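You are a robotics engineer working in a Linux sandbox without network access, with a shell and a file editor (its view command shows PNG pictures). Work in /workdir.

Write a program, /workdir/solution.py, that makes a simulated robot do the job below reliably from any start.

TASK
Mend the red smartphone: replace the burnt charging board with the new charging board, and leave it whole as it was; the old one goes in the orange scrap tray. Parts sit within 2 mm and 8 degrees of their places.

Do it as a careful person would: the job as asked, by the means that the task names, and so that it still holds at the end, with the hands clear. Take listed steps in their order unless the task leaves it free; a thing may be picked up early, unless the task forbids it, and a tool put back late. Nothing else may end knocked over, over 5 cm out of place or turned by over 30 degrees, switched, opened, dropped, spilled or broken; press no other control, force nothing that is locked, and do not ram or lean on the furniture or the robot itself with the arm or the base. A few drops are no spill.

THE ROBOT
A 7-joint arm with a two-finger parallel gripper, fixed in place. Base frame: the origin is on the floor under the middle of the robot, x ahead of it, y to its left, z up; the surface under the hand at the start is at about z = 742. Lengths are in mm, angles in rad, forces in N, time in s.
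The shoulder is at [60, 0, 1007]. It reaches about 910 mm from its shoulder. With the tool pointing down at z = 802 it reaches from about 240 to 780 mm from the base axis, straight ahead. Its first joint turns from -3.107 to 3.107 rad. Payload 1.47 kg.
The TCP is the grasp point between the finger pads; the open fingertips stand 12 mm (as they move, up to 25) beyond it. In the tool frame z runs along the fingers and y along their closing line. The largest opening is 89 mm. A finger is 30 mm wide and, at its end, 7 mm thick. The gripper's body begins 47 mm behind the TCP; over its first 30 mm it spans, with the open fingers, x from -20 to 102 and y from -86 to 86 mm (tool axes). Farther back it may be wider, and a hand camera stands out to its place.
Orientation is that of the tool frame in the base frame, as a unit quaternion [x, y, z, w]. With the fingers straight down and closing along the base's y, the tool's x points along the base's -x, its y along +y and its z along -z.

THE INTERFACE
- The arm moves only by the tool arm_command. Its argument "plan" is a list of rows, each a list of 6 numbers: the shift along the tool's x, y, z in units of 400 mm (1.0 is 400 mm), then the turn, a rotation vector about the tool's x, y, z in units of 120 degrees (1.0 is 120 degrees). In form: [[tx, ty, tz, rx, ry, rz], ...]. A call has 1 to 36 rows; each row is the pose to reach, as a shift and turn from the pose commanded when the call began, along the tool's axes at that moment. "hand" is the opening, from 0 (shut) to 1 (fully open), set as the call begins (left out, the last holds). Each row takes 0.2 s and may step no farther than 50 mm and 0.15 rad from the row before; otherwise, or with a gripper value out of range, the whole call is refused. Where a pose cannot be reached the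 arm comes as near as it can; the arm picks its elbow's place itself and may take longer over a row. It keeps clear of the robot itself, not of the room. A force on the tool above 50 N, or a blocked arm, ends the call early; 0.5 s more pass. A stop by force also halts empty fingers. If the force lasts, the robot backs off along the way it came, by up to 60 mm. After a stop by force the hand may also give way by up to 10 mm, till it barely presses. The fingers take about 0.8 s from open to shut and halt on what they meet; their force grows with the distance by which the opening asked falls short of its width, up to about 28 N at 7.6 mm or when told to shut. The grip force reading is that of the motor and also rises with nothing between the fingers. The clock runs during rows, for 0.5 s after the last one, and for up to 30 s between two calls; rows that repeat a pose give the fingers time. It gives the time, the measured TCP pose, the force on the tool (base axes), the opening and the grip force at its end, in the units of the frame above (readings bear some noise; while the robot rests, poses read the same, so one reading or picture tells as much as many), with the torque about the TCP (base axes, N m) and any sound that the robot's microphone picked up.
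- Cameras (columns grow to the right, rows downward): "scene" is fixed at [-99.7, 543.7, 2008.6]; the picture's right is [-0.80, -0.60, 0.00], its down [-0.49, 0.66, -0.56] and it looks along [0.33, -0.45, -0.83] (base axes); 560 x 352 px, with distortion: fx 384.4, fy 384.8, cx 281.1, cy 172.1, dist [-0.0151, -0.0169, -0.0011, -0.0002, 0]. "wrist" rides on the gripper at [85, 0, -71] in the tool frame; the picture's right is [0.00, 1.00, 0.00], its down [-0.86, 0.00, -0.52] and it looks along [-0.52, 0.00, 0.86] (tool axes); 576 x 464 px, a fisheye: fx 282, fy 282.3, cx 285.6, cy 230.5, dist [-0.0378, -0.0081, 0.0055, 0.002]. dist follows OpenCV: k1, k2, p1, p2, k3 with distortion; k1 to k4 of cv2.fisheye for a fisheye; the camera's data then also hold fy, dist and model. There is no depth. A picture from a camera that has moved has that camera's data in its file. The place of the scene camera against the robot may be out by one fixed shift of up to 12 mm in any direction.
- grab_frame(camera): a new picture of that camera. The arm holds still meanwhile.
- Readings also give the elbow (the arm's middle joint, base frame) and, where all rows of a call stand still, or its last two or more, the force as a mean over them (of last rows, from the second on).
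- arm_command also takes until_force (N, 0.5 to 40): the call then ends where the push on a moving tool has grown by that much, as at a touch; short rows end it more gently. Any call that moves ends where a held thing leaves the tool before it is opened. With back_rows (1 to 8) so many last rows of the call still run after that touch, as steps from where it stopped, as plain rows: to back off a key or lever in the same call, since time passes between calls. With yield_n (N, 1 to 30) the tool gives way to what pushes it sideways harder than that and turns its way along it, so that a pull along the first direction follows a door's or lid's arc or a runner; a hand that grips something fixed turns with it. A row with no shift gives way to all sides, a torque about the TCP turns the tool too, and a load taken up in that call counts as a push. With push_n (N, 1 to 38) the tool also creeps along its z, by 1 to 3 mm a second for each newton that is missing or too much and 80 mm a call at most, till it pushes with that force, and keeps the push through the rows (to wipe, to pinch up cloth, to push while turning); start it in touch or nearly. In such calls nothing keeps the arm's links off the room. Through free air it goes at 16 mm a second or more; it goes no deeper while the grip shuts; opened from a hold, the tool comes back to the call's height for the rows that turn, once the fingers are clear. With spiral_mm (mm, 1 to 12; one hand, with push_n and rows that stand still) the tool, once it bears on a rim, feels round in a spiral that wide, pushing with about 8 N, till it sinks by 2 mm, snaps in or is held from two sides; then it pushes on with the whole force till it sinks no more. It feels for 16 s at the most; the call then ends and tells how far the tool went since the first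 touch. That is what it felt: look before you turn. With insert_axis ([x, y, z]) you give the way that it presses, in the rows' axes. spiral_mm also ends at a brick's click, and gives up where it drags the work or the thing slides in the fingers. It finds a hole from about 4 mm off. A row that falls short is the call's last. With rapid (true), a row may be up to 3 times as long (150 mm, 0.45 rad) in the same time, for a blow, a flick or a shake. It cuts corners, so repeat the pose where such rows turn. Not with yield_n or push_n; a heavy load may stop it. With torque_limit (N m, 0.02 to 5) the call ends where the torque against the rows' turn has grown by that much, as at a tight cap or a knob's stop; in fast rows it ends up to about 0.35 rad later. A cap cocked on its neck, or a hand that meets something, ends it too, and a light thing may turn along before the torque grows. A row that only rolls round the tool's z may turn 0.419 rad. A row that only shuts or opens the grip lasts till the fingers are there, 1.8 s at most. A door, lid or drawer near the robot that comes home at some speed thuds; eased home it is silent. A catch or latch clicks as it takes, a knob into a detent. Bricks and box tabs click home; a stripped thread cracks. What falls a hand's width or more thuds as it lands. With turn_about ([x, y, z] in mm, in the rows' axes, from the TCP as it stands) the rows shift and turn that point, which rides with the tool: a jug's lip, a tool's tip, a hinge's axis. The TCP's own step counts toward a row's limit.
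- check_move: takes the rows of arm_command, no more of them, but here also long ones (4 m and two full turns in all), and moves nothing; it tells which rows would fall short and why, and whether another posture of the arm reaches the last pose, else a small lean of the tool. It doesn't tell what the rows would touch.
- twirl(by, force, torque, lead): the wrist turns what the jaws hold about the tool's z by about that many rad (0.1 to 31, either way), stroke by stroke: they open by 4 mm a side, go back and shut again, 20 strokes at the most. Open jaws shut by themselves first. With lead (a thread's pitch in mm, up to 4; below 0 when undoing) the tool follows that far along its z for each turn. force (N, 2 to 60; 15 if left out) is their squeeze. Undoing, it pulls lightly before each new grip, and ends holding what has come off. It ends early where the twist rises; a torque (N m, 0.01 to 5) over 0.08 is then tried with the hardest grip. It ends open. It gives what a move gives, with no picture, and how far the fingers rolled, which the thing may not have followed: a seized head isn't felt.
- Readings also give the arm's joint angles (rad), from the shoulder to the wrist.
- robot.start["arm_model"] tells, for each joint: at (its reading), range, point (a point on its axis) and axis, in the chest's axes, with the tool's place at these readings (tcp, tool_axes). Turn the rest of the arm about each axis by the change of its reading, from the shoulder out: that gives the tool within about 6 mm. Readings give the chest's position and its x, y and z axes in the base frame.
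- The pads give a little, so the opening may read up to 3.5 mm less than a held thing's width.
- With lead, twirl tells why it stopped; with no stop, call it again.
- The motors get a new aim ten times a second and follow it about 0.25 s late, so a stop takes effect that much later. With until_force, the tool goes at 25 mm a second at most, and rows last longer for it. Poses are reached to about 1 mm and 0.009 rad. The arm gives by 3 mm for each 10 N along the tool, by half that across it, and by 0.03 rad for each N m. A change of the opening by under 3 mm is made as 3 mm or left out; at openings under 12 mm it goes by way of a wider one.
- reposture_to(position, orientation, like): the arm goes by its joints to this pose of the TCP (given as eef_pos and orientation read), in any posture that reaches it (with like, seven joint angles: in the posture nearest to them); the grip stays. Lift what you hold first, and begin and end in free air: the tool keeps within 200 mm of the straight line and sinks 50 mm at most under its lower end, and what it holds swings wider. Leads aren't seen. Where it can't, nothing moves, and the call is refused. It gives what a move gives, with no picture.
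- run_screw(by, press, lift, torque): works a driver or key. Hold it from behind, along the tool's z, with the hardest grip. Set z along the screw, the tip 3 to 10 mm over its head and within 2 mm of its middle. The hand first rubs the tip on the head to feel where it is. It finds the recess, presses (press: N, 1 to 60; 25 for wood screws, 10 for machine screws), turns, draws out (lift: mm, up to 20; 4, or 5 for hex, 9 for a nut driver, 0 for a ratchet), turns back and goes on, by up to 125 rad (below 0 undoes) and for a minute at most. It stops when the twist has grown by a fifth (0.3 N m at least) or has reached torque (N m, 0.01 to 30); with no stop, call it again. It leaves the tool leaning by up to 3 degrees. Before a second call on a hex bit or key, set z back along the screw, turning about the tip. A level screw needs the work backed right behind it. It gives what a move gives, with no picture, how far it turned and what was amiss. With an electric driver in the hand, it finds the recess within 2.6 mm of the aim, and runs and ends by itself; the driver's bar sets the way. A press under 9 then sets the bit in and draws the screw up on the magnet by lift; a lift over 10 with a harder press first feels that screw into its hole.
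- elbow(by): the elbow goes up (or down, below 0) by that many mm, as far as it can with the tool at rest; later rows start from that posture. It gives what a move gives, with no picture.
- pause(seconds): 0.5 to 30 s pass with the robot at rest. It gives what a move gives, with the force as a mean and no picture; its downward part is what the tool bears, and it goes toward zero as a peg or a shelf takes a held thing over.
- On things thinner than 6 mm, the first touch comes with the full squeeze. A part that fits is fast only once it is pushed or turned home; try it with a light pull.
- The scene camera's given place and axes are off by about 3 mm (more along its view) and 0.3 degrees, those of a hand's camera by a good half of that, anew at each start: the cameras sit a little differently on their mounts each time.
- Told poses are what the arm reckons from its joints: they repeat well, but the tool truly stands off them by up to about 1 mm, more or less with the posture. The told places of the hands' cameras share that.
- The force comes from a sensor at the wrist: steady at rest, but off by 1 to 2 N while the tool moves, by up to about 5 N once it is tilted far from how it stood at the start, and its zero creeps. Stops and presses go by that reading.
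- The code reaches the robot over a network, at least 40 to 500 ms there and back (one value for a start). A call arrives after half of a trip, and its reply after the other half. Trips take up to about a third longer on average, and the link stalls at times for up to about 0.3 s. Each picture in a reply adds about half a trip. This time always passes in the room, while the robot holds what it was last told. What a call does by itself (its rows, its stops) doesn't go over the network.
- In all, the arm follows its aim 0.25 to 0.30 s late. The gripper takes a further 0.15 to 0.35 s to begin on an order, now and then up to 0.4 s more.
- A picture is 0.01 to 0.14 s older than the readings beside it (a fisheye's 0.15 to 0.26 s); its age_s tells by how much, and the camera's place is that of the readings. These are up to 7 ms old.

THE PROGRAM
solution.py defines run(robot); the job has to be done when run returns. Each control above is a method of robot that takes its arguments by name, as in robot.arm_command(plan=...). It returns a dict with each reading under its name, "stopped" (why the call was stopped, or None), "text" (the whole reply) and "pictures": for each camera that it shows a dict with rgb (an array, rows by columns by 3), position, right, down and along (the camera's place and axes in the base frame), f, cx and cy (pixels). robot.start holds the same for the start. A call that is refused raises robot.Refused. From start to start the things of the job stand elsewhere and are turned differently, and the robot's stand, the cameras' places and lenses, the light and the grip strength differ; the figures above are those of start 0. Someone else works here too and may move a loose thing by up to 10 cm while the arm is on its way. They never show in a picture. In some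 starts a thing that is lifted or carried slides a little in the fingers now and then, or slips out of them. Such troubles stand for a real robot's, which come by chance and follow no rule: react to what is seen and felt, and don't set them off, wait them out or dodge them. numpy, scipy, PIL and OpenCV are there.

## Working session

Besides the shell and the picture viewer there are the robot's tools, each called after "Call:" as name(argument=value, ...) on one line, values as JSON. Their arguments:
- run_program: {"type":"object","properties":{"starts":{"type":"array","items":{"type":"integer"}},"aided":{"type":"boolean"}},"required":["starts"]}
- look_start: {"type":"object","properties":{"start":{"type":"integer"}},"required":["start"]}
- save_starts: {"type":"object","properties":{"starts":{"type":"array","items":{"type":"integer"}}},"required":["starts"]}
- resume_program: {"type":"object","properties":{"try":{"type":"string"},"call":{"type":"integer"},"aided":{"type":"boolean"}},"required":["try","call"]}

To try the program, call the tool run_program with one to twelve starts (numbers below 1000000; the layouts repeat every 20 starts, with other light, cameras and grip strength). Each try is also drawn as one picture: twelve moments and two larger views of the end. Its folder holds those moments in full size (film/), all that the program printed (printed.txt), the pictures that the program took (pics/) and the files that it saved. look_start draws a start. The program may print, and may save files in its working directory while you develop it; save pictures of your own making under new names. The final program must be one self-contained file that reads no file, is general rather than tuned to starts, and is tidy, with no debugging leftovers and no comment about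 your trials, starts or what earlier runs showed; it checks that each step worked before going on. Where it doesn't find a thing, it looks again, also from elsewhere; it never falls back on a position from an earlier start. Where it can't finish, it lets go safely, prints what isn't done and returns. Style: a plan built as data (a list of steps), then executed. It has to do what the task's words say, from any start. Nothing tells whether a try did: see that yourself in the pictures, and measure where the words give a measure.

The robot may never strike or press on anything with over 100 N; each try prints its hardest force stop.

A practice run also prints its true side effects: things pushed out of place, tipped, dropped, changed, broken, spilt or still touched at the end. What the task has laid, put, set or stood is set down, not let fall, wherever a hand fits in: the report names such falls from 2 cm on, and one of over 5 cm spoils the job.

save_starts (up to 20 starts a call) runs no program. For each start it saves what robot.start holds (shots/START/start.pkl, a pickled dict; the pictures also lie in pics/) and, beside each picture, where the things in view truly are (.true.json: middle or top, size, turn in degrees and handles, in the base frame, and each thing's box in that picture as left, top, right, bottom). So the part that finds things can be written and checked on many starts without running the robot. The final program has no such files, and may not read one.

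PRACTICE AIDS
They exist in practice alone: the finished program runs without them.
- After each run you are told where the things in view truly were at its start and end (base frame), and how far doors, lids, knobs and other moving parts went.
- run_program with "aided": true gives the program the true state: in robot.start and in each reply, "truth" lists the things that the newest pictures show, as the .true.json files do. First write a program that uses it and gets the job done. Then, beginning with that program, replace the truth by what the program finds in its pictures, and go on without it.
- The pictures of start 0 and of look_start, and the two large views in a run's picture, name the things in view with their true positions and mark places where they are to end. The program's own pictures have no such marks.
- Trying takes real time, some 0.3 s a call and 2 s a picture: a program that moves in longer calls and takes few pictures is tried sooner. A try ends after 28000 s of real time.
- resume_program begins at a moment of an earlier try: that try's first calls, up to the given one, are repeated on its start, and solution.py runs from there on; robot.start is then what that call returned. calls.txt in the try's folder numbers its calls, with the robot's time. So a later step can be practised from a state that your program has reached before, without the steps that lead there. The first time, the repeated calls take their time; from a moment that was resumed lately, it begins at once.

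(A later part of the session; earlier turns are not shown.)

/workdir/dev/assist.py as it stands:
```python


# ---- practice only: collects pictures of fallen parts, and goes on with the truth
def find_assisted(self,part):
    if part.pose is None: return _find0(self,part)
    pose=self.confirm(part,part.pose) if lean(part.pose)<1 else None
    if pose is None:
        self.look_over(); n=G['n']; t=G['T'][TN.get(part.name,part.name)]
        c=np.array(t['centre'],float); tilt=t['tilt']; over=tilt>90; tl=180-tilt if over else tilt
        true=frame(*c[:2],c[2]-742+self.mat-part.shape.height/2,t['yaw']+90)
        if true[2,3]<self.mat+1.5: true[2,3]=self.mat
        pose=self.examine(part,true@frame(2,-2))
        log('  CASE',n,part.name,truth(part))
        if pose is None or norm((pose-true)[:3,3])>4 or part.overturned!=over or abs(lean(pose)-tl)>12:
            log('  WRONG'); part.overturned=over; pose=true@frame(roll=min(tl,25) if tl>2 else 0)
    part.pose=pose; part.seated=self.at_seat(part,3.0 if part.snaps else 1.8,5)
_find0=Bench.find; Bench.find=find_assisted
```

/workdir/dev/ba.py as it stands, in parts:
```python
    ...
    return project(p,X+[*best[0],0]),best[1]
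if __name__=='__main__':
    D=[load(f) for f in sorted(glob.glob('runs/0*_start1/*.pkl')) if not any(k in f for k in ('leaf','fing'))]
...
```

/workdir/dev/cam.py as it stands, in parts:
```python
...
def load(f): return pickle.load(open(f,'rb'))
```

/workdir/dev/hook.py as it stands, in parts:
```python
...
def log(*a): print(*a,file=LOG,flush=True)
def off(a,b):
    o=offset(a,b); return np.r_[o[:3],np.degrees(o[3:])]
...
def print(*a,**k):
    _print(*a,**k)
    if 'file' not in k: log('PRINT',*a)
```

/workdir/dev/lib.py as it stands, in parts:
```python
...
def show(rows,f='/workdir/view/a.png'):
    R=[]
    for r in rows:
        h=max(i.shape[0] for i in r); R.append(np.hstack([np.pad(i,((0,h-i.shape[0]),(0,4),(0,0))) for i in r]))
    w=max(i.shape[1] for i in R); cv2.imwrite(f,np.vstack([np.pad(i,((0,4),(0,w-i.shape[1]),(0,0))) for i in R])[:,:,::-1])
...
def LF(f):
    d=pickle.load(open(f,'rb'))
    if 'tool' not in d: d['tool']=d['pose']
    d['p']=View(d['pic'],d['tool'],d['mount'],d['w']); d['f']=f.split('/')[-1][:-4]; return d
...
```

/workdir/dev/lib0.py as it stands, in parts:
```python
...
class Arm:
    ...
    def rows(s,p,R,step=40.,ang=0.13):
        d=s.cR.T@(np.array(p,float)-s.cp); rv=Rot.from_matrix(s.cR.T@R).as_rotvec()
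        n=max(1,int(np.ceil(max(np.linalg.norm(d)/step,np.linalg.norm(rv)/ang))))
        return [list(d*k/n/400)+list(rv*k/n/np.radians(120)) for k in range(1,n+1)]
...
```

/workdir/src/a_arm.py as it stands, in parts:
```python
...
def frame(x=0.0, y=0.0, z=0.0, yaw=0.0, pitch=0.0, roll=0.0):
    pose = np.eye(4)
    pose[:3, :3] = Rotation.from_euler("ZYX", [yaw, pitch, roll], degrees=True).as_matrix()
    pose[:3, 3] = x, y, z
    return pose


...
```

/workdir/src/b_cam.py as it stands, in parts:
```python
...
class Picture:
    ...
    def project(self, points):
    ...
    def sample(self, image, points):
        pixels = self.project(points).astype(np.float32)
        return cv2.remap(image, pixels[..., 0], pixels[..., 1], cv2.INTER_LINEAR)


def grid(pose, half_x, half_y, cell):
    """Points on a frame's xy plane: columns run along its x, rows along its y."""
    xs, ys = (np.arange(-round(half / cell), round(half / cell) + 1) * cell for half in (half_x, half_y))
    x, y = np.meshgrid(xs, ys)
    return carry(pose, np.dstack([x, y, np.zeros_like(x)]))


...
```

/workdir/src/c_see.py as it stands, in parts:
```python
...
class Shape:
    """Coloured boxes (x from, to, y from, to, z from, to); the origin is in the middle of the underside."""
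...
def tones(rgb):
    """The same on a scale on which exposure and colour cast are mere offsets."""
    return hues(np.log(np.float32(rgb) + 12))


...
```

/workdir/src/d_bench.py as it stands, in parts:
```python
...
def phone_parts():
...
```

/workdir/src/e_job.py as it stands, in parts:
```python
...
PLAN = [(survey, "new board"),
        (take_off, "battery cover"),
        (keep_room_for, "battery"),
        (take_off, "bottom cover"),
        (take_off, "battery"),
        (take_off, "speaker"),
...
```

Call:
run_program(starts=[120,121,122,123,124,137,138,127], aided=true)

```text
start 120: the program ran to its end; ended at 638 s after 361 calls; force stops 0; side effects: none; picture: runs/033_start120/film.png
truly, at the start (base frame, mm): new charging board middle [354.0, 255.0, 744.0], turned -58.0 degrees; battery cover middle [470.0, 400.0, 769.0], turned -90.0 degrees; orange scrap tray top [337.0, 382.0, 746.0], turned 83.0 degrees; scrap tray middle [337.0, 382.0, 752.0], turned 83.0 degrees; red plug middle [300.0, 144.0, 748.0], turned 0.0 degrees; yellow plug middle [348.0, 144.0, 748.0], turned 0.0 degrees; black plug middle [396.0, 144.0, 748.0], turned 0.0 degrees; white plug middle [444.0, 142.0, 746.0], turned 0.0 degrees
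truly, at the end (base frame, mm): new charging board middle [532.0, 554.0, 755.0], turned 89.0 degrees; used battery middle [548.0, 305.0, 744.0], turned -90.0 degrees; ringer speaker middle [432.0, 322.0, 744.0], turned -90.0 degrees; bottom cover middle [380.0, 494.0, 744.0], turned -90.0 degrees; battery cover middle [392.0, 590.0, 746.0], turned -90.0 degrees; burnt charging board middle [335.0, 383.0, 748.0], turned -98.0 degrees; orange scrap tray top [335.0, 382.0, 746.0], turned 82.0 degrees; leaflet middle [756.0, 433.0, 873.0], turned -87.0 degrees; scrap tray middle [335.0, 382.0, 752.0], turned 82.0 degrees; white plug middle [444.0, 142.0, 746.0], turned 0.0 degrees; black plug middle [396.0, 144.0, 748.0], turned 0.0 degrees; yellow plug middle [348.0, 144.0, 748.0], turned 0.0 degrees; red plug middle [300.0, 144.0, 748.0], turned 0.0 degrees
The battery cover: forced drop.
The battery: forced drop.
The burnt board: forced drop.
The new board: forced drop.
The new board: the fingers had no room round it.
The new board: it lay upside down and was tipped over.
The new board: the fingers had no room round it.
The new board: the fingers had no room round it.
The new board: the fingers had no room round it.
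The new board: the fingers had no room round it.
The new board: the fingers had no room round it.
The new board: the fingers had no room round it.
The new board: the fingers had no room round it.
The new board: the fingers had no room round it.
The new board: the fingers had no room round it.
The new board: the fingers had no room round it.
The new board: the fingers had no room round it.
Stopped, since the new board could not be moved. Not done: put in: new board; put in: speaker; put in: battery; put in: bottom cover; put in: battery cover; throw out: burnt board.

start 121: the program ran to its end; ended at 1764 s after 878 calls; force stops 0; side effects: scrap tray was pushed out of place; picture: runs/033_start121/film.png
truly, at the start (base frame, mm): new charging board middle [495.0, 122.0, 744.0], turned -96.0 degrees; battery cover middle [470.0, 300.0, 769.0], turned -90.0 degrees; orange scrap tray top [400.0, 168.0, 746.0], turned -14.0 degrees; white plug middle [444.0, 42.0, 746.0], turned 0.0 degrees; black plug middle [396.0, 44.0, 748.0], turned 0.0 degrees; yellow plug middle [348.0, 44.0, 748.0], turned 0.0 degrees; scrap tray middle [400.0, 168.0, 752.0], turned -14.0 degrees; red plug middle [300.0, 44.0, 748.0], turned 0.0 degrees
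truly, at the end (base frame, mm): battery cover middle [470.0, 300.0, 769.0], turned -90.0 degrees; burnt charging board middle [250.0, 194.0, 747.0], turned -163.0 degrees; orange scrap tray top [246.0, 193.0, 745.0], turned 17.0 degrees; scrap tray middle [246.0, 193.0, 751.0], turned 17.0 degrees; red plug middle [300.0, 44.0, 748.0], turned 0.0 degrees; yellow plug middle [348.0, 44.0, 748.0], turned 0.0 degrees; black plug middle [396.0, 44.0, 748.0], turned 0.0 degrees; white plug middle [444.0, 42.0, 746.0], turned 0.0 degrees
The battery cover: forced drop.
The bottom cover: forced drop.
The battery: forced drop.
The speaker: forced drop.
The speaker: it lay upside down and was tipped over.
The speaker: it leaned on something and was drawn clear.
The new board: forced drop.
The new board: the fingers had no room round it.
The new board: it lay upside down and was tipped over.
The new board: it has to be taken anew.
The speaker: forced drop.
The speaker: the fingers had no room round it.
The battery: forced drop.
The battery: it has to be taken anew.
The bottom cover: forced drop.
The bottom cover: it has to be taken anew.
The battery cover: forced drop.
The battery cover: the fingers had no room round it.
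The phone is whole again with the new charging board, and the burnt one lies in the scrap tray.

start 122: the program ran to its end; ended at 796 s after 394 calls; force stops 1, the hardest at 50 N; side effects: scrap tray was pushed out of place; rig yellow lead a was pushed out of place; rig black lead a was pushed out of place; picture: runs/033_start122/film.png
truly, at the start (base frame, mm): new charging board middle [502.0, 229.0, 744.0], turned -83.0 degrees; battery cover middle [470.0, 350.0, 769.0], turned -90.0 degrees; orange scrap tray top [390.0, 207.0, 746.0], turned 75.0 degrees; scrap tray middle [390.0, 207.0, 752.0], turned 75.0 degrees; black plug middle [396.0, 94.0, 748.0], turned 0.0 degrees; yellow plug middle [348.0, 94.0, 748.0], turned 0.0 degrees; white plug middle [444.0, 92.0, 746.0], turned 0.0 degrees; red plug middle [300.0, 94.0, 748.0], turned 0.0 degrees
truly, at the end (base frame, mm): new charging board middle [502.0, 229.0, 744.0], turned -83.0 degrees; used battery middle [566.0, 255.0, 744.0], turned -90.0 degrees; ringer speaker middle [375.0, 464.0, 751.0], turned -90.0 degrees; bottom cover middle [454.0, 427.0, 744.0], turned -173.0 degrees; battery cover middle [332.0, 347.0, 746.0], turned 180.0 degrees; burnt charging board middle [369.0, 177.0, 754.0], turned -114.0 degrees; orange scrap tray top [341.0, 114.0, 746.0], turned 66.0 degrees; scrap tray middle [341.0, 114.0, 752.0], turned 66.0 degrees; white plug middle [444.0, 92.0, 746.0], turned 0.0 degrees; red plug middle [272.0, 90.0, 748.0], turned -179.0 degrees; yellow plug middle [296.0, 60.0, 748.0], turned -136.0 degrees; black plug middle [325.0, 41.0, 748.0], turned 28.0 degrees; leaflet middle [788.0, 370.0, 873.0], turned -94.0 degrees
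The battery: forced drop.
The battery: it leaned on something and was drawn clear.
The speaker: forced drop.
The burnt board: forced drop.
The burnt board: the arm was stopped by something in its way.
The burnt board: it leaned on something and was drawn clear.
The burnt board: it leaned on something and was drawn clear.
The burnt board: it leaned on something and was drawn clear.
The burnt board: it leaned on something and was drawn clear.
The burnt board: it leaned on something and was drawn clear.
The burnt board: it leaned on something and was drawn clear.
The burnt board: it leaned on something and was drawn clear.
Stopped, since the scrap tray is nowhere to be seen. Not done: throw out: burnt board; put in: new board; put in: speaker; put in: battery; put in: bottom cover; put in: battery cover; throw out: burnt board.

start 123: the program ran to its end; ended at 1668 s after 930 calls; force stops 0; side effects: none; picture: runs/033_start123/film.png
truly, at the start (base frame, mm): new charging board middle [594.0, 182.0, 744.0], turned -122.0 degrees; battery cover middle [520.0, 300.0, 769.0], turned -90.0 degrees; orange scrap tray top [415.0, 182.0, 746.0], turned -90.0 degrees; scrap tray middle [415.0, 182.0, 752.0], turned -90.0 degrees
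truly, at the end (base frame, mm): new charging board middle [594.0, 182.0, 744.0], turned -122.0 degrees; used battery middle [508.0, 300.0, 768.0], turned -90.0 degrees; ringer speaker middle [470.0, 293.0, 769.0], turned -90.0 degrees; bottom cover middle [480.0, 262.0, 760.0], turned -90.0 degrees; battery cover middle [381.0, 313.0, 746.0], turned 0.0 degrees; burnt charging board middle [471.0, 300.0, 768.0], turned -90.0 degrees; orange scrap tray top [411.0, 180.0, 746.0], turned -88.0 degrees; scrap tray middle [411.0, 180.0, 752.0], turned -88.0 degrees; white plug middle [494.0, 42.0, 746.0], turned 0.0 degrees; black plug middle [446.0, 44.0, 748.0], turned 0.0 degrees; yellow plug middle [398.0, 44.0, 748.0], turned 0.0 degrees; red plug middle [350.0, 44.0, 748.0], turned 0.0 degrees; leaflet middle [828.0, 334.0, 873.0], turned -82.0 degrees
The bottom cover: forced drop.
The bottom cover: the fingers had no room round it.
The bottom cover: the fingers had no room round it.
The bottom cover: the fingers had no room round it.
The bottom cover: the fingers had no room round it.
The bottom cover: the fingers had no room round it.
The bottom cover: the fingers had no room round it.
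The bottom cover: the fingers had no room round it.
The bottom cover: the fingers had no room round it.
The bottom cover: the fingers had no room round it.
The bottom cover: the fingers had no room round it.
The bottom cover: the fingers had no room round it.
The bottom cover: the fingers had no room round it.
The bottom cover: the fingers had no room round it.
Stopped, since the bottom cover could not be moved. Not done: take off: bottom cover; take off: battery; take off: speaker; throw out: burnt board; put in: new board; put in: speaker; put in: battery; put in: bottom cover; put in: battery cover; throw out: burnt board.

start 124: the program ran to its end; ended at 726 s after 414 calls; force stops 0; side effects: none; picture: runs/033_start124/film.png
truly, at the start (base frame, mm): new charging board middle [484.0, 347.0, 744.0], turned -90.0 degrees; battery cover middle [520.0, 450.0, 769.0], turned -90.0 degrees; orange scrap tray top [618.0, 310.0, 746.0], turned 8.0 degrees; yellow plug middle [398.0, 194.0, 748.0], turned 0.0 degrees; red plug middle [350.0, 194.0, 748.0], turned 0.0 degrees; black plug middle [446.0, 194.0, 748.0], turned 0.0 degrees; white plug middle [494.0, 192.0, 746.0], turned 0.0 degrees; scrap tray middle [618.0, 310.0, 752.0], turned 8.0 degrees
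truly, at the end (base frame, mm): battery cover middle [520.0, 450.0, 769.0], turned -90.0 degrees; burnt charging board middle [617.0, 311.0, 748.0], turned -172.0 degrees; orange scrap tray top [618.0, 310.0, 746.0], turned 8.0 degrees; scrap tray middle [618.0, 310.0, 752.0], turned 8.0 degrees; white plug middle [494.0, 192.0, 746.0], turned 0.0 degrees; black plug middle [446.0, 194.0, 748.0], turned 0.0 degrees; leaflet middle [848.0, 429.0, 873.0], turned -85.0 degrees; yellow plug middle [398.0, 194.0, 748.0], turned 0.0 degrees; red plug middle [350.0, 194.0, 748.0], turned 0.0 degrees; wiring chart middle [876.0, -20.0, 873.0], turned -90.0 degrees
The bottom cover: forced drop.
The burnt board: forced drop.
The new board: forced drop.
The battery: forced drop.
The battery cover: forced drop.
The battery cover: it has to be taken anew.
The phone is whole again with the new charging board, and the burnt one lies in the scrap tray.

start 137: the program ran to its end; ended at 1718 s after 919 calls; force stops 0; side effects: none; picture: runs/033_start137/film.png
truly, at the start (base frame, mm): new charging board middle [561.0, 146.0, 744.0], turned -99.0 degrees; battery cover middle [520.0, 300.0, 769.0], turned -90.0 degrees; orange scrap tray top [419.0, 191.0, 746.0], turned -80.0 degrees; black plug middle [446.0, 44.0, 748.0], turned 0.0 degrees; yellow plug middle [398.0, 44.0, 748.0], turned 0.0 degrees; white plug middle [494.0, 42.0, 746.0], turned 0.0 degrees; red plug middle [350.0, 44.0, 748.0], turned 0.0 degrees; scrap tray middle [419.0, 191.0, 752.0], turned -80.0 degrees
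truly, at the end (base frame, mm): used battery middle [507.0, 300.0, 768.0], turned -90.0 degrees; bottom cover middle [474.0, 300.0, 769.0], turned -91.0 degrees; battery cover middle [589.0, 179.0, 746.0], turned 179.0 degrees; burnt charging board middle [417.0, 188.0, 748.0], turned -80.0 degrees; orange scrap tray top [417.0, 190.0, 746.0], turned -80.0 degrees; white plug middle [494.0, 42.0, 746.0], turned 0.0 degrees; scrap tray middle [417.0, 190.0, 752.0], turned -80.0 degrees; black plug middle [446.0, 44.0, 748.0], turned 0.0 degrees; leaflet middle [831.0, 307.0, 873.0], turned -99.0 degrees; yellow plug middle [398.0, 44.0, 748.0], turned 0.0 degrees; red plug middle [350.0, 44.0, 748.0], turned 0.0 degrees
The battery: forced drop.
The battery: it leaned on something and was drawn clear.
The speaker: forced drop.
The new board: forced drop.
The new board: the fingers had no room round it.
The new board: it has to be taken anew.
The bottom cover: forced drop.
The bottom cover: it leaned on something and was drawn clear.
The bottom cover: it has to be taken anew.
The battery cover: forced drop.
The battery cover: the fingers had no room round it.
The battery cover: the fingers had no room round it.
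The battery cover: the fingers had no room round it.
The battery cover: the fingers had no room round it.
The battery cover: the fingers had no room round it.
The battery cover: the fingers had no room round it.
The battery cover: the fingers had no room round it.
The battery cover: it can't be set down.
The battery cover: there is no free place on the mat.
The battery cover: there is no free place on the mat.
The battery cover: there is no free place on the mat.
The battery cover: there is no free place on the mat.
The battery cover: there is no free place on the mat.
Stopped, since the battery cover could not be moved. Not done: put in: battery cover; throw out: burnt board.

start 138: the program ran to its end; ended at 2279 s after 1208 calls; force stops 1, the hardest at 50 N; side effects: none; picture: runs/033_start138/film.png
truly, at the start (base frame, mm): new charging board middle [530.0, 311.0, 744.0], turned -113.0 degrees; battery cover middle [470.0, 450.0, 769.0], turned -90.0 degrees; orange scrap tray top [365.0, 332.0, 746.0], turned -90.0 degrees; scrap tray middle [365.0, 332.0, 752.0], turned -90.0 degrees; red plug middle [300.0, 194.0, 748.0], turned 0.0 degrees; yellow plug middle [348.0, 194.0, 748.0], turned 0.0 degrees; black plug middle [396.0, 194.0, 748.0], turned 0.0 degrees
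truly, at the end (base frame, mm): battery cover middle [470.0, 450.0, 769.0], turned -90.0 degrees; burnt charging board middle [374.0, 333.0, 748.0], turned -90.0 degrees; orange scrap tray top [365.0, 333.0, 746.0], turned -90.0 degrees; scrap tray middle [365.0, 333.0, 752.0], turned -90.0 degrees; black plug middle [396.0, 194.0, 748.0], turned 0.0 degrees; yellow plug middle [348.0, 194.0, 748.0], turned 0.0 degrees; white plug middle [444.0, 192.0, 746.0], turned 0.0 degrees; red plug middle [300.0, 194.0, 748.0], turned 0.0 degrees; leaflet middle [728.0, 584.0, 873.0], turned -89.0 degrees
The battery cover: forced drop.
The battery cover: it leaned on something and was drawn clear.
The battery cover: the fingers had no room round it.
The battery cover: it leaned on something and was drawn clear.
The bottom cover: forced drop.
The bottom cover: the fingers had no room round it.
The bottom cover: the fingers had no room round it.
The bottom cover: the fingers had no room round it.
The bottom cover: the fingers had no room round it.
The bottom cover: the fingers had no room round it.
The bottom cover: it leaned on something and was drawn clear.
The bottom cover: it lay upside down and was tipped over.
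The battery: forced drop.
The speaker: forced drop.
The speaker: the fingers had no room round it.
The speaker: the fingers had no room round it.
The speaker: the arm was stopped by something in its way.
The speaker: it leaned on something and was drawn clear.
The burnt board: forced drop.
The new board: forced drop.
The speaker: forced drop.
The speaker: it has to be taken anew.
The bottom cover: forced drop.
The battery cover: forced drop.
The phone is whole again with the new charging board, and the burnt one lies in the scrap tray.

start 127: the program ran to its end; ended at 1210 s after 674 calls; force stops 1, the hardest at 50 N; side effects: scrap tray was pushed out of place; picture: runs/033_start127/film.png
truly, at the start (base frame, mm): new charging board middle [663.0, 246.0, 744.0], turned -105.0 degrees; battery cover middle [620.0, 400.0, 769.0], turned -90.0 degrees; orange scrap tray top [554.0, 269.0, 746.0], turned -99.0 degrees; red plug middle [450.0, 144.0, 748.0], turned 0.0 degrees; yellow plug middle [498.0, 144.0, 748.0], turned 0.0 degrees; black plug middle [546.0, 144.0, 748.0], turned 0.0 degrees; white plug middle [594.0, 142.0, 746.0], turned 0.0 degrees; scrap tray middle [554.0, 269.0, 752.0], turned -99.0 degrees
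truly, at the end (base frame, mm): new charging board middle [671.0, 252.0, 744.0], turned -120.0 degrees; used battery middle [502.0, 523.0, 744.0], turned -90.0 degrees; ringer speaker middle [677.0, 322.0, 744.0], turned -90.0 degrees; bottom cover middle [582.0, 321.0, 744.0], turned -177.0 degrees; battery cover middle [425.0, 348.0, 746.0], turned 177.0 degrees; burnt charging board middle [552.0, 222.0, 748.0], turned -66.0 degrees; orange scrap tray top [554.0, 217.0, 746.0], turned -65.0 degrees; white plug middle [594.0, 142.0, 746.0], turned 0.0 degrees; scrap tray middle [554.0, 217.0, 752.0], turned -65.0 degrees; black plug middle [548.0, 134.0, 748.0], turned -23.0 degrees; yellow plug middle [498.0, 144.0, 748.0], turned 0.0 degrees; red plug middle [450.0, 144.0, 748.0], turned 0.0 degrees; leaflet middle [889.0, 557.0, 873.0], turned -87.0 degrees; wiring chart middle [976.0, -70.0, 873.0], turned -90.0 degrees
The bottom cover: forced drop.
The bottom cover: the fingers had no room round it.
The bottom cover: it lay upside down and was tipped over.
The speaker: forced drop.
The speaker: it leaned on something and was drawn clear.
The new board: forced drop.
The new board: the fingers had no room round it.
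The new board: the fingers had no room round it.
The new board: the fingers had no room round it.
The new board: the arm was stopped by something in its way.
The new board: there is no free place on the mat.
The new board: there is no free place on the mat.
The new board: there is no free place on the mat.
The new board: there is no free place on the mat.
The new board: there is no free place on the mat.
The new board: there is no free place on the mat.
The new board: there is no free place on the mat.
The new board: there is no free place on the mat.
The new board: there is no free place on the mat.
Stopped, since the new board could not be moved. Not done: put in: new board; put in: speaker; put in: battery; put in: bottom cover; put in: battery cover; throw out: burnt board.
```

```bash
cd /workdir; cat > dev/ev.sh <<'EOF'
#!/bin/sh
# events of a run: drops and what followed
for d in runs/$1*; do echo "## $d $(tail -1 $d/log.txt)"; grep -E '^==|DROP|PRINT|WRONG|examine|dragged|shut False|50 N|blocked|left the' $d/log.txt | grep -v 'forced drop' | sed -E 's/ +/ /g; s/\[ /[/g; s/([0-9])\.[0-9]*([] ])/\1\2/g; s/\.0$//; s/ call [0-9]+ t .*//; s/PRINT The [a-z ]*: /> /; s/stopped in row.*(50 N|blocked|left the).*/\1/; s/ examine ([0-9]+) (\[[^]]*\])? ?\[[^]]*\] ->/ ex\1 \2/; s/the fingers had no room round it/noroom/; s/it leaned on something and was drawn clear/drawn/; s/ \]/]/g' | awk '/^==/{h=$0;next} {if(h){printf "\n%s",h;h=""} if($0~/^ ex/)printf "\n"; printf "%s",$0}' | cut -c1-170; echo; done
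EOF
dev/ev.sh 033_start120 | head -14; dev/ev.sh 033_start121; dev/ev.sh 033_start122 | head -18; dev/ev.sh 033_start123 | head -7
```

```text
## runs/033_start120 end calls 361 t 637.4 cpu 45

 ex11 [88, 10] [-115 -145 0 32 0] truth [-116 -145 2] 32 0
== battery cover lay_aside DROP at [-117 78 41 0 0]
== battery lay_aside DROP at [-37 -93 15 -0 0]
== burnt board scrap DROP at [-133 -16 20 -7 0]
== new board refit DROP at [-89 -90 39 20 0]
 ex37  None truth [-76 -70 2] -28 180 WRONG
 ex40  None OVER truth [-87 -102 2] -27 180 WRONG dragged True> noroom.
 ex43  None OVER truth [-87 -102 2] -27 180 WRONG
 ex47  None OVER truth [38 122 2] -1 180 WRONG> it lay upside down and was tipped over.
 ex49  None OVER truth [62 154 13] 179 90 WRONG dragged False dragged False> noroom.
 ex51  None truth [62 154 13] 179 90 WRONG dragged False dragged False> noroom.
 ex53  None truth [62 154 13] 179 90 WRONG dragged False dragged False> noroom.
## runs/033_start121 end calls 878 t 1763.6 cpu 86

 ex11 [71, 19] [25 -177 0 -6 0] truth [25 -177 2] -6 0
== battery cover lay_aside DROP at [0 0 41 0 0]
 ex18 [76, 71] [-5 2 28 -6 5] truth [-6 4 31] -6 6
== bottom cover lay_aside DROP at [9 74 40 90 0]
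== battery lay_aside DROP at [-85 -23 40 0 0]
 ex30 [71, 55] [-116 -32 0 3 0] truth [-116 -30 6] 6 8
== speaker lay_aside DROP at [-71 -10 41 -0 0]
 ex37 [55, 89] [-135 -42 0 -112 0] OVER truth [-136 -41 2] 67 180> it lay upside down and was tipped over.
 ex42 [96, 51] [-41 186 2 -178 3] truth [-41 186 2] -180 0 dragged True> drawn.
== new board refit DROP at [7 -165 40 -5 0]
 ex55  None truth [18 -154 5] -50 158 WRONG
 ex58  None OVER truth [20 -157 2] -51 180 WRONG dragged False
 ex61  None OVER truth [-21 -142 2] -98 180 WRONG dragged True> noroom.
 ex64  None OVER truth [-21 -142 2] -98 180 WRONG
 ex69 [35, 43] None OVER truth [-26 122 2] 0 180 WRONG> it lay upside down and was tipped over.
 ex72 [85, 6] [-16 121 0 -175 0] truth [-17 122 2] -176 0> it has to be taken anew.
== speaker refit DROP at [-92 -14 38 0 0]
 ex84 [77, 25] [-108 34 0 132 0] truth [-109 35 2] 133 0 dragged True> noroom.
== battery refit DROP at [-12 -0 40 -0 0]> it has to be taken anew.
== bottom cover refit DROP at [-14 -46 40 -60 0]
 ex104 [73, 76] [-11 -49 3 90 15] OVER truth [-12 -50 5] -90 14 WRONG
 ex108 [73, 74] [-11 -51 3 89 14] OVER truth [-12 -51 5] -90 13 WRONG dragged False> it has to be taken anew.
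== battery cover refit DROP at [-117 77 41 30 0]
 ex121 [84, 82] [-92 72 0 16 0] truth [-93 73 4] 17 0
 ex125 [87, 86] [-112 73 0 16 0] truth [-112 75 4] 17 0 dragged True> noroom.
== burnt board scrap
 ex137 [86, 81] [-219 -105 4 -73 0] truth [-220 -105 5] -73 4PRINT The phone is whole again with the new charging board, and the burnt one lies in the scrap tray.

## runs/033_start122 end calls 394 t 795.6 cpu 69

 ex11 [73, 9] [31 -120 0 7 0] truth [32 -121 2] 7 0
== battery lay_aside DROP at [-53 49 40 0 0]
 ex24 [60, 34] [-58 61 4 1 7] truth [-59 61 9] 1 5
 ex28 [82, 68] [-94 96 0 -4 0] truth [-94 97 2] -4 0 dragged True> drawn.
== speaker lay_aside DROP at [-56 10 43 -0 0]
 ex36 [29, 52] None truth [-84 80 9] -70 90 WRONG dragged False
 ex41 [38, 52] None truth [-95 114 9] 0 90 WRONG
== burnt board scrap DROP at [-41 -60 40 0 0]
 ex46  None truth [-42 -82 12] -15 156 WRONG ! call 228 [] 50 N> the arm was stopped by something in its way.
 ex50  None OVER truth [-81 -114 12] -16 156 WRONG
 ex53  None OVER truth [-82 -124 12] -16 156 WRONG dragged True> drawn.
 ex56  None OVER truth [-82 -124 12] -16 156 WRONG
 ex59  None OVER truth [-83 -134 12] -17 156 WRONG dragged True> drawn.
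 ex62  None OVER truth [-83 -134 12] -17 156 WRONG
 ex65  None OVER truth [-84 -144 12] -18 156 WRONG dragged True> drawn.
 ex68  None OVER truth [-84 -144 12] -18 156 WRONG
## runs/033_start123 end calls 930 t 1667.6 cpu 168

 ex11 [86, 12] [73 -118 0 -31 0] truth [74 -118 2] -32 0
== bottom cover lay_aside DROP at [-46 -0 43 0 0]
 ex21 [37, 41] None truth [-44 -43 16] 8 32 WRONG
 ex25 [37, 35] None truth [-44 -43 16] 8 32 WRONG dragged False
 ex29 [39, 40] None truth [-44 -43 16] 8 32 WRONG dragged False> noroom.
```

```bash
cd /workdir/dev && cat > cases.py <<'EOF'
exec(open('lib.py').read())
import re
TN={'battery':'used battery','speaker':'ringer speaker','burnt board':'burnt charging board','new board':'new charging board'}
def cases(pat):
    out=[]
    for run in sorted(glob.glob(f'/workdir/runs/{pat}*')):
        fs={int(f.split('/')[-1][:3]):f for f in glob.glob(run+'/*.pkl')}; before=None; seen=[]
        for l in open(run+'/log.txt'):
            if l.startswith('=='): before=int(l.split()[-1])+1
            m=re.match(r'  CASE (\d+) ([a-z ]+) truth \[(.*)\] (\S+) (\S+)',l)
            if m:
                n=int(m[1]); c=np.array(m[3].split(),float); yaw,tilt=float(m[4]),float(m[5])
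                if any(k==m[2] and norm(c-q)<3 and abs(t-tilt)<4 for k,q,t in seen): continue
                seen.append((m[2],c,tilt))
                out.append(dict(run=run.split('/')[-1],n=n,name=m[2],c=c,yaw=yaw,tilt=tilt,before=fs[before],after=fs[n],close=[fs[k] for k in (n+1,n+2) if k in fs and 'examine' in fs[k]]))
    return out
def crop(d,c,half,size=150):
    v=d['p']; p=frame(*(d['jig'][:3,3].round()+c)); px=v.project(p[:3,3]); s=norm(v.project(p[:3,3]+[0,half,0])-px)
    M=np.float32([[size/2/s,0,size/2-px[0]*size/2/s],[0,size/2/s,size/2-px[1]*size/2/s]])
    return (255*(np.clip(cv2.warpAffine(v.rgb,M,(size,size),flags=cv2.INTER_CUBIC),0,255)/255)**.8).astype(np.uint8)
if __name__=='__main__':
    C=cases(sys.argv[1]); print(len(C))
    for i,k in enumerate(C): print(i,k['run'][-3:],k['n'],k['name'],k['c'].astype(int),int(k['yaw']),int(k['tilt']),end=' | ')
    sel=[int(a) for a in sys.argv[2:]]; rows=[]
    for i in sel:
        k=C[i]; h=max(32,1.35*phone_parts()[k['name']].face.half.max())
        r=[crop(LF(f),k['c'],h,190) for f in [k['after']]+k['close']]
        while len(r)<3: r.append(r[0]*0)
        cv2.putText(r[0],f"{i} {k['name']} {int(k['tilt'])}",(3,14),0,.5,(255,255,0),1); rows.append(r)
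    if rows: show([sum(rows[i:i+3],[]) for i in range(0,len(rows),3)])
EOF
python3 cases.py 033
```

```text
79
0 120 36 new board [-76 -70   2] -28 180 | 1 120 39 new board [ -87 -102    2] -27 180 | 2 120 46 new board [ 38 122   2] -1 180 | 3 120 48 new board [ 62 154  13] 179 90 | 4 121 16 battery cover [-6  4 31] -6 6 | 5 121 28 battery [-116  -30    6] 6 8 | 6 121 35 speaker [-136  -41    2] 67 180 | 7 121 40 speaker [-41 186   2] -180 0 | 8 121 54 new board [  18 -154    5] -50 158 | 9 121 57 new board [  20 -157    2] -51 180 | 10 121 60 new board [ -21 -142    2] -98 180 | 11 121 67 new board [-26 122   2] 0 180 | 12 121 70 new board [-17 122   2] -176 0 | 13 121 82 speaker [-109   35    2] 133 0 | 14 121 102 bottom cover [-12 -50   5] -90 14 | 15 121 119 battery cover [-93  73   4] 17 0 | 16 121 123 battery cover [-112   75    4] 17 0 | 17 121 135 burnt board [-220 -105    5] -73 4 | 18 122 22 battery [-59  61   9] 1 5 | 19 122 26 battery [-94  97   2] -4 0 | 20 122 34 speaker [-84  80   9] -70 90 | 21 122 39 speaker [-95 114   9] 0 90 | 22 122 45 burnt board [-42 -82  12] -15 156 | 23 122 49 burnt board [ -81 -114   12] -16 156 | 24 122 52 burnt board [ -82 -124   12] -16 156 | 25 122 58 burnt board [ -83 -134   12] -17 156 | 26 122 64 burnt board [ -84 -144   12] -18 156 | 27 122 70 burnt board [ -85 -152   12] -21 156 | 28 122 76 burnt board [ -90 -160   12] -23 156 | 29 122 82 burnt board [ -95 -167   12] -23 156 | 30 122 88 burnt board [-101 -173   12] -24 156 | 31 123 19 bottom cover [-44 -43  16] 8 32 | 32 123 71 bottom cover [-41 -41  16] 0 32 | 33 123 159 bottom cover [-40 -38  18] 0 35 | 34 124 19 bottom cover [-81  87   2] -7 0 | 35 124 33 burnt board [ 51 -59   2] -89 180 | 36 124 52 battery [-108   -4    6] -1 9 | 37 127 19 bottom cover [-93 -43  10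] 29 164 | 38 127 27 bottom cover [-95 -45   2] 5 180 | 39 127 36 bottom cover [-178  123    2] -180 180 | 40 127 39 bottom cover [-165  123    2] 0 0 | 41 127 49 speaker [-27  55   2] 27 0 | 42 127 64 new board [-46 -42  17] 18 144 | 43 127 78 new board [-49 -42  17] 10 145 | 44 127 90 new board [-53 -35  20] -6 132 | 45 127 104 new board [  51 -148    2] -30 180 | 46 137 22 battery [-34  58   7] 0 12 | 47 137 26 battery [-36  69   2] 0 0 | 48 137 30 battery [14 77  2] 0 0 | 49 137 38 speaker [-4 66  2] -163 0 | 50 137 50 new board [  0 -84   2] -4 0 | 51 137 54 new board [ 13 -82   2] -27 0 | 52 137 73 bottom cover [-28 -94   2] -7 0 | 53 137 77 bottom cover [-34 -59   6] -37 9 | 54 137 81 bottom cover [-31 -65   6] -40 9 | 55 137 101 battery cover [-47  13  30] -27 12 | 56 137 112 battery cover [-50  15  30] -28 12 | 57 137 133 battery cover [-53  17  29] -32 12 | 58 137 140 battery cover [-56  19  28] -35 12 | 59 137 147 battery cover [-64  24  25] -37 19 | 60 138 16 battery cover [-65   8  25] -45 22 | 61 138 20 battery cover [-66  17  25] -44 19 | 62 138 27 battery cover [-68  20  25] -47 18 | 63 138 31 battery cover [-69  24  24] -49 17 | 64 138 38 battery cover [-70  28  23] -49 17 | 65 138 45 battery cover [-71  31  23] -51 16 | 66 138 52 bottom cover [-56 -47   7] 47 9 | 67 138 60 bottom cover [-54 -50   7] 48 9 | 68 138 67 bottom cover [-53 -55   6] 51 9 | 69 138 100 bottom cover [-56 -52   6] 41 9 | 70 138 111 bottom cover [  -8 -169    2] -173 180 | 71 138 118 bottom cover [-166   86    2] 30 180 | 72 138 121 bottom cover [-160   89    2] -150 0 | 73 138 133 speaker [-77 -20  17] -18 67 | 74 138 136 speaker [-76 -22  17] -20 58 | 75 138 140 speaker [-78 -25  10] -16 0 | 76 138 150 speaker [-88 -25   6] 0 41 | 77 138 166 burnt board [ -96 -117    6] 0 0 | 78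 138 197 battery cover [-75 114   4] 23 0 | 
```

```bash
cd /workdir/dev && python3 cases.py 033 0 2 3 5 6 8 14 18 20 22 31 35 37 42 55 60 66 73 >/dev/null
```

```text
(no output)
```

View /workdir/view/a.png

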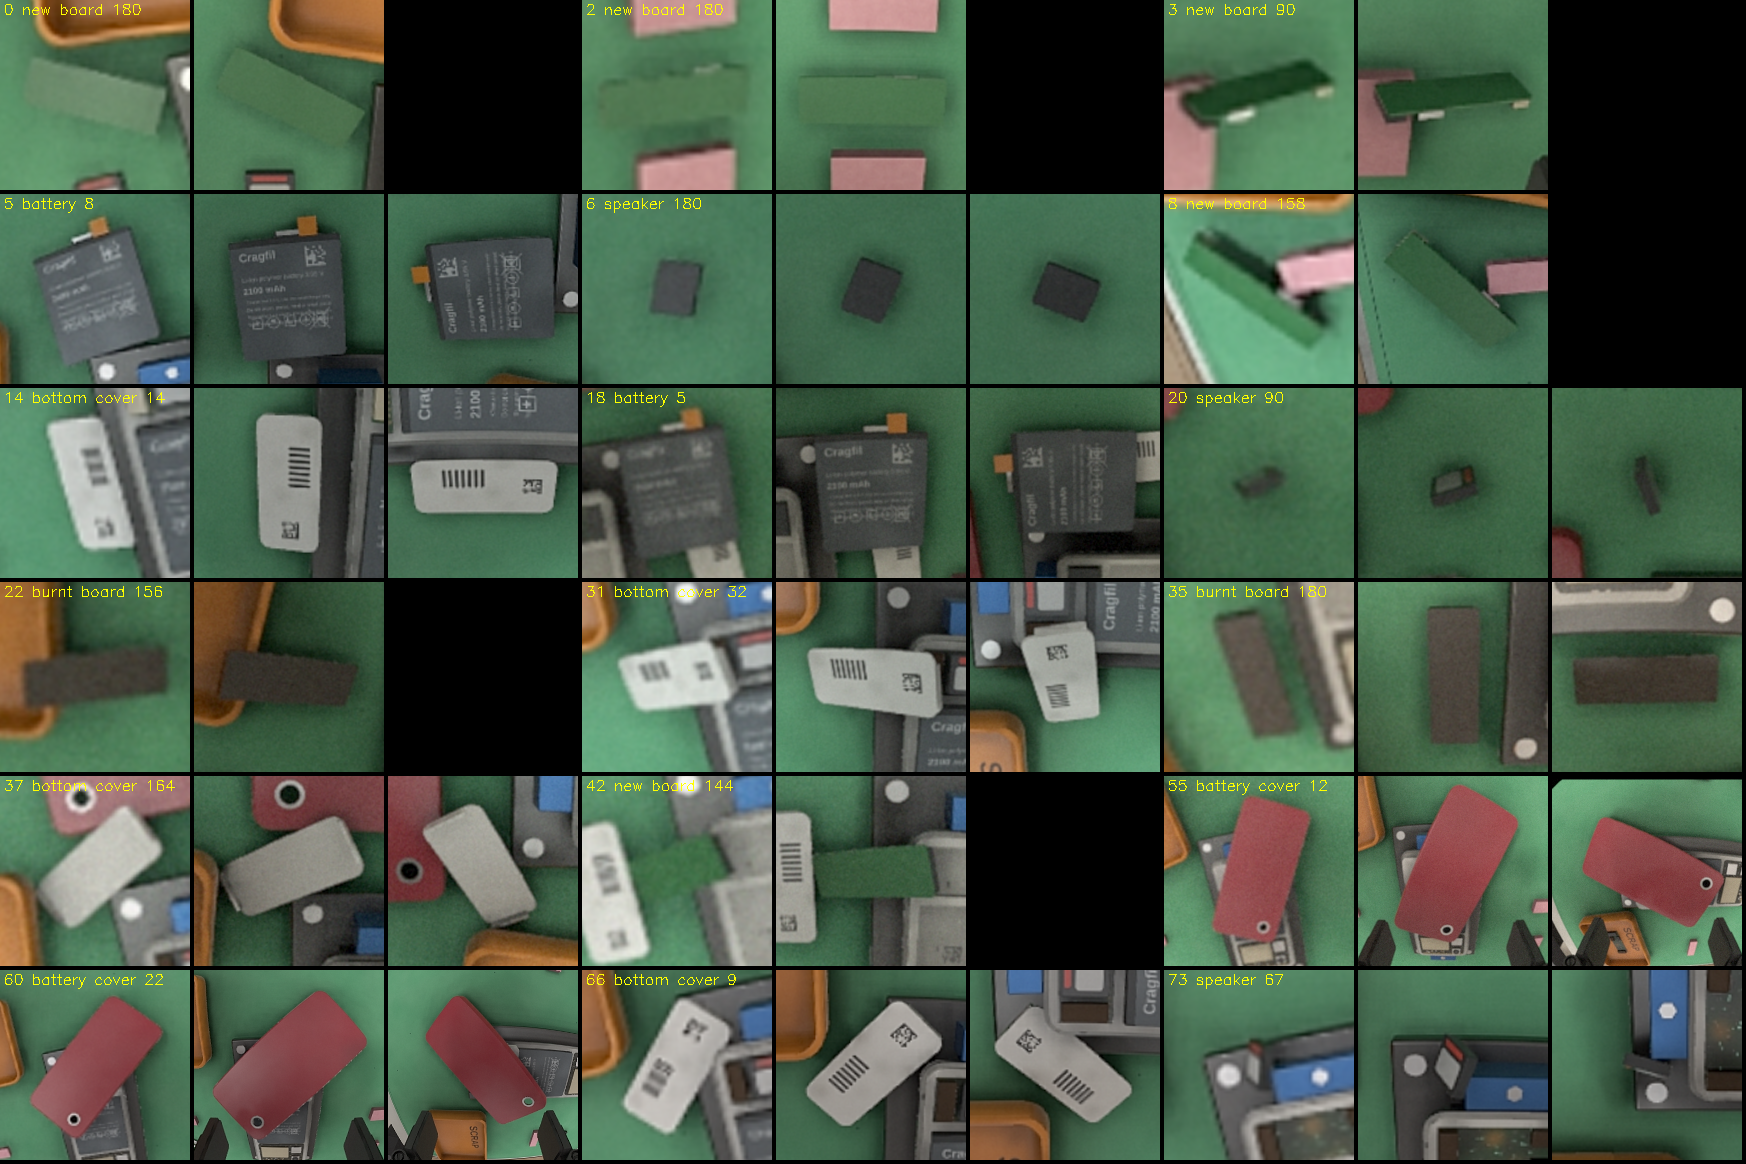

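```bash
cd /workdir
cd dev && cat > t_diff.py <<'EOF'
exec(open('cases.py').read().split("if __name__")[0])
C=cases('033'); rows=[]
for i in map(int,sys.argv[1:]):
    k=C[i]; a,b=LF(k['after']),LF(k['before']); h=max(45,1.5*phone_parts()[k['name']].face.half.max())
    pts=grid(a['jig']@frame(*k['c'][:2],k['c'][2]),h,h,h/95)
    A,B=(d['p'].sample(cv2.GaussianBlur(d['p'].rgb,(0,0),1.0),pts) for d in (a,b))
    d=norm(tones(A)-tones(B),axis=-1); print(i,np.percentile(d,[25,50]).round(3),off(a['tool'],b['tool']).round(1),end='; ')
    im=cv2.applyColorMap(np.uint8(np.clip(d/0.5,0,1)*255),cv2.COLORMAP_JET)[...,::-1]
    A=np.uint8(255*(A/255)**.8); cv2.putText(A,f"{i} {k['name']} {int(k['tilt'])}",(3,14),0,.5,(255,255,0),1)
    rows.append([A,im])
show([sum(rows[i:i+4],[]) for i in range(0,len(rows),4)])
EOF
python3 t_diff.py 0 2 3 4 5 8 10 18 20 22 42 45 55 60 73 77
```

```text
0 [0.02 0.03] [ 0.6 -0.2  0.3 -0.1  0.1 -0.1]; 2 [0.01 0.03] [ 0.3 -0.4 -0.1 -0.1  0.2 -0.2]; 3 [0.04 0.05] [ 0.3  0.5 -0.7  0.1 -0.  -0.2]; 4 [0.01 0.02] [-0.8  1.1 -0.6  0.3 -0.3 -0. ]; 5 [0.02 0.04] [-1.  -1.1  0.  -0.2  0.1  0.3]; 8 [0.04 0.06] [-0.3 -0.6 -0.7 -0.3  0.   0. ]; 10 [0.11 0.9 ] [-1.1  0.2 -0.3 -0.  -0.  -0.2]; 18 [0.04 0.11] [ 0.1 -0.6  0.6  0.1 -0.6  0.2]; 20 [0.05 0.06] [ 0.3  0.  -0.  -0.1 -0.1  0.5]; 22 [0.02 0.03] [-1.   0.3  0.1 -0.1  0.1  0.2]; 42 [0.02 0.04] [ 0.4  0.  -0.   0.2  0.4  0.1]; 45 [0.02 0.03] [-0.  -0.2  0.5 -0.1  0.1  0.1]; 55 [0.03 0.06] [ 0.6 -0.3 -0.2 -0.2  0.1 -0.3]; 60 [0.01 0.03] [ 1.5  0.1  1.1 -0.2  0.   0.1]; 73 [0.01 0.02] [ 0.5 -0.3  0.4 -0.1 -0.2 -0.2]; 77 [0.02 0.03] [-0.8  0.3 -0.3 -0.1 -0.1 -0. ]; 
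```

View /workdir/view/a.png

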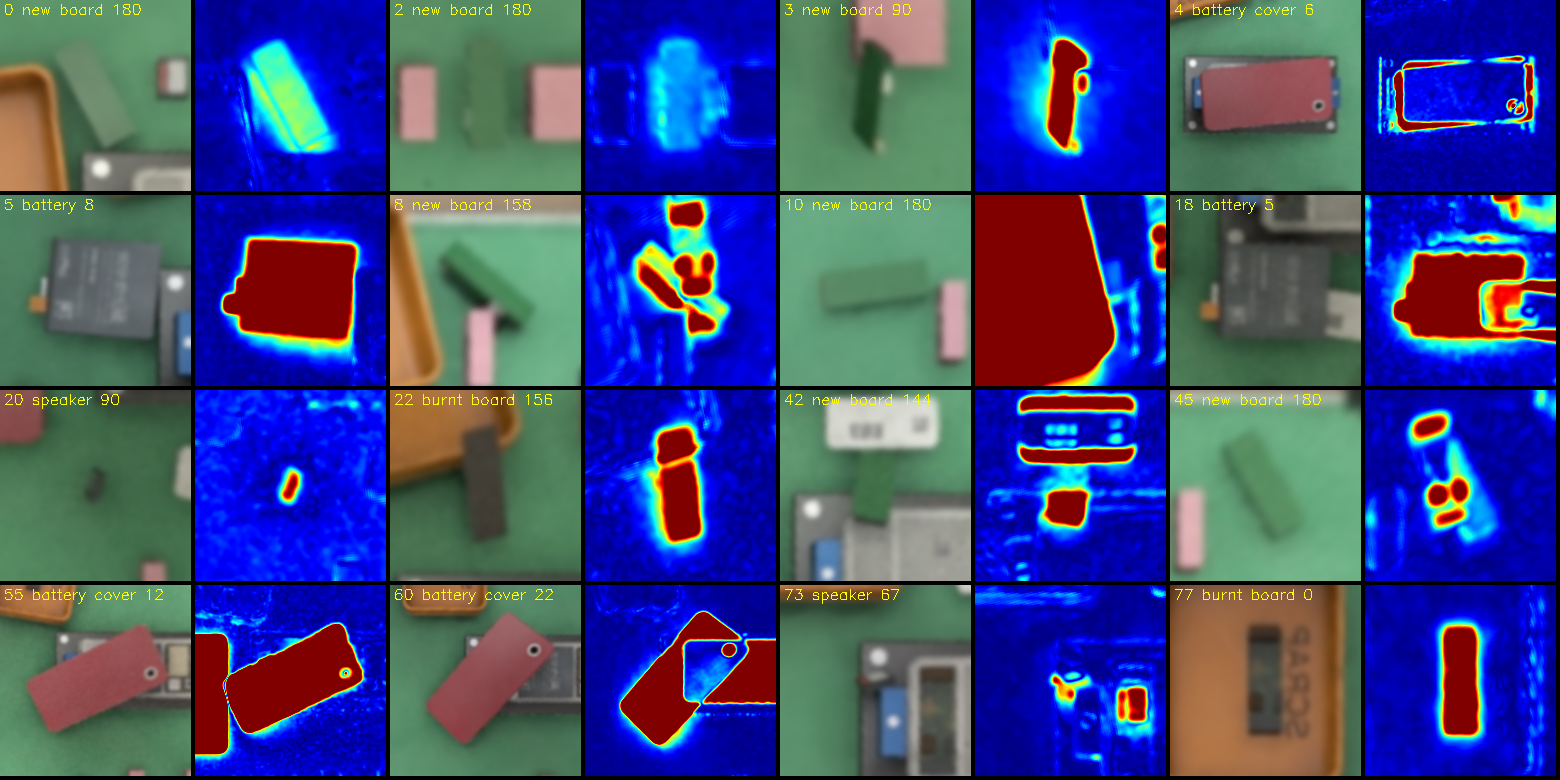

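```bash
cd /workdir/dev && cat > t_tray.py <<'EOF'
import pickle,glob,sys,numpy as np
for run in sys.argv[1:]:
    last=None
    for f in sorted(glob.glob(f'/workdir/runs/{run}/*.pkl')):
        d=pickle.load(open(f,'rb'))
        for t in d['truth'] or []:
            if t['name'].startswith('orange') and d['jig'] is not None:
                p=np.array(t['top'][:2])-d['jig'][:2,3].round()
                if last is None or np.linalg.norm(p-last[0])>4: print(run[-3:],f.split('/')[-1][:-4],'calls',last and last[1],d['call'],p,t['yaw'])
                last=(p,d['call'])
EOF
python3 t_tray.py 033_start121 033_start127; cd ..; dev/ev.sh 033_start127 | sed -n '7,20p'; grep -n -B6 -A2 "limit" runs/033_start127/moves.txt | cut -c1-130; grep -n -B4 -A1 "limit" runs/033_start122/moves.txt | cut -c1-130;  grep -n -B4 -A1 "limit" runs/033_start138/moves.txt | cut -c1-130
```

```text
121 003_find_jig_ calls None 12 [ -62. -130.] -14.0
121 009_overviews_ calls 23 25 [ -70. -131.] -14.0
121 059_confirm_newboard calls 328 368 [-224. -106.] 17.0
127 003_find_jig_ calls None 12 [ -64. -129.] -99.0
127 022_confirm_bottomcover calls 71 84 [ -67. -156.] -81.0
127 066_confirm_newboard calls 365 378 [ -66. -183.] -65.0
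 ex29 [78, 81] [-94 -45 0 4 0] OVER truth [-95 -45 2] 5 180 dragged False> noroom.
 ex33 [79, 82] [-94 -45 0 -175 0] OVER truth [-95 -45 2] 5 180
 ex38 [89, 90] [-179 122 0 0 0] OVER truth [-178 123 2] -180 180> it lay upside down and was tipped over.
 ex41 [90, 89] [-165 122 0 -0 0] truth [-165 123 2] 0 0
== speaker lay_aside DROP at [-45 35 40 0 0]
 ex51 [85, 30] [-26 55 2 26 1] truth [-27 55 2] 27 0 dragged True> drawn.
== new board refit DROP at [-7 -67 39 -6 0]
 ex65  None truth [-46 -42 17] 18 144 WRONG
 ex68  None OVER truth [-46 -42 17] 17 144 WRONG dragged False
 ex71  None OVER truth [-46 -42 17] 17 144 WRONG dragged False> noroom.
 ex73  None OVER truth [-46 -42 17] 17 144 WRONG
 ex76  None OVER truth [-46 -42 17] 16 144 WRONG dragged False
 ex79  None OVER truth [-49 -42 17] 10 145 WRONG dragged False> noroom.
 ex81  None OVER truth [-49 -42 17] 10 145 WRONG
465-552 990.3 jaws/recover 6 [-10.4 -43.8  74.7] 0 F [-0.59, -0.16, 0.36] w 88.9 
466-553 991.3 travel/recover 2 [-10.7 -43.9  64. ] 0 F [-0.4, -0.4, -0.1] w 88.9 
467-554 993.2 travel/look_over 6 [-46.4  15.6 225.7] -11 F [-0.2, -0.3, 0.0] w 88.9 
468-556 995.3 travel/look_at 6 [-10.5 -43.   74.6] 0 F [-0.6, -0.3, 0.2] w 88.9 
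469-558 999.8 travel/draw_clear 14 [-46.1 -48.4  66.4] -113 F [-0.7, -0.5, -0.2] w 0.0 
470-559 1001.4 travel/draw_clear 5 [-56.1 -49.7  64.5] -144 F [-0.5, -0.4, 0.2] w 0.0 
471:560 1004.8 touch/draw_clear 18 [-55.5 -50.6  46.5] -144 F [-0.3, -0.7, 1.0] w 0.0 stopped in row 15: the force on the tool pas
472-561 1007.5 jaws/recover 6 [-55.5 -50.4  47.2] -144 F [-0.39, -1.56, 2.89] w 58.3 
473-562 1008.5 travel/recover 2 [-55.4 -49.5  63.5] -144 F [-0.5, -0.2, -0.4] w 58.1 
178-224 439.3 travel/draw_clear 2 [-47.5 -94.4  63.8] -118 F [0.3, 0.4, 0.2] w 0.0 
179-225 442.7 travel/draw_clear 13 [-52.5 -78.4  63.6] -28 F [0.5, 0.5, 0.2] w 0.0 
180-226 447.1 touch/draw_clear 21 [-51.4 -78.9  41.4] -28 F [0.4, 0.5, 0.4] w 0.0 stopped in row 18: the force on the tool changed
181-227 448.7 touch/draw_clear 4 [-52.8 -78.5  40.9] -28 F [0.72, 0.75, 1.68] w 0.0 
182:228 451.4 slide/draw_clear 32 [-81.7 -88.1  41.7] -28 F [0.5, 0.7, 0.2] w 0.0 stopped in row 10: the force on the tool passed 
183-229 454.2 jaws/recover 6 [-82.1 -88.   42. ] -28 F [0.39, 0.73, 0.42] w 57.6 
710-854 1681.2 travel/look_at 13 [-77.4 -60.5  75.1] -90 F [0.4, 0.0, 0.2] w 88.8 
711-856 1686.2 travel/draw_clear 13 [-88.4 -25.7  64.4] 1 F [0.1, 0.3, 0.4] w 0.0 
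712-857 1691.2 touch/draw_clear 23 [-88.7 -25.7  36.2] 1 F [0.4, -0.1, 0.8] w 0.0 stopped in row 21: the force on the tool changed
713-858 1692.8 touch/draw_clear 4 [-88.5 -25.4  36.1] 1 F [0.47, 0.53, 2.24] w 0.0 
714:859 1693.6 slide/draw_clear 16 [-88.5 -26.1  36.3] 1 F [0.4, 0.5, 0.5] w 0.0 stopped in row 1: the force on the tool passed it
715-860 1696.2 jaws/recover 6 [-88.2 -28.   35.5] 1 F [-0.01, -2.56, 0.95] w 23.2 
```

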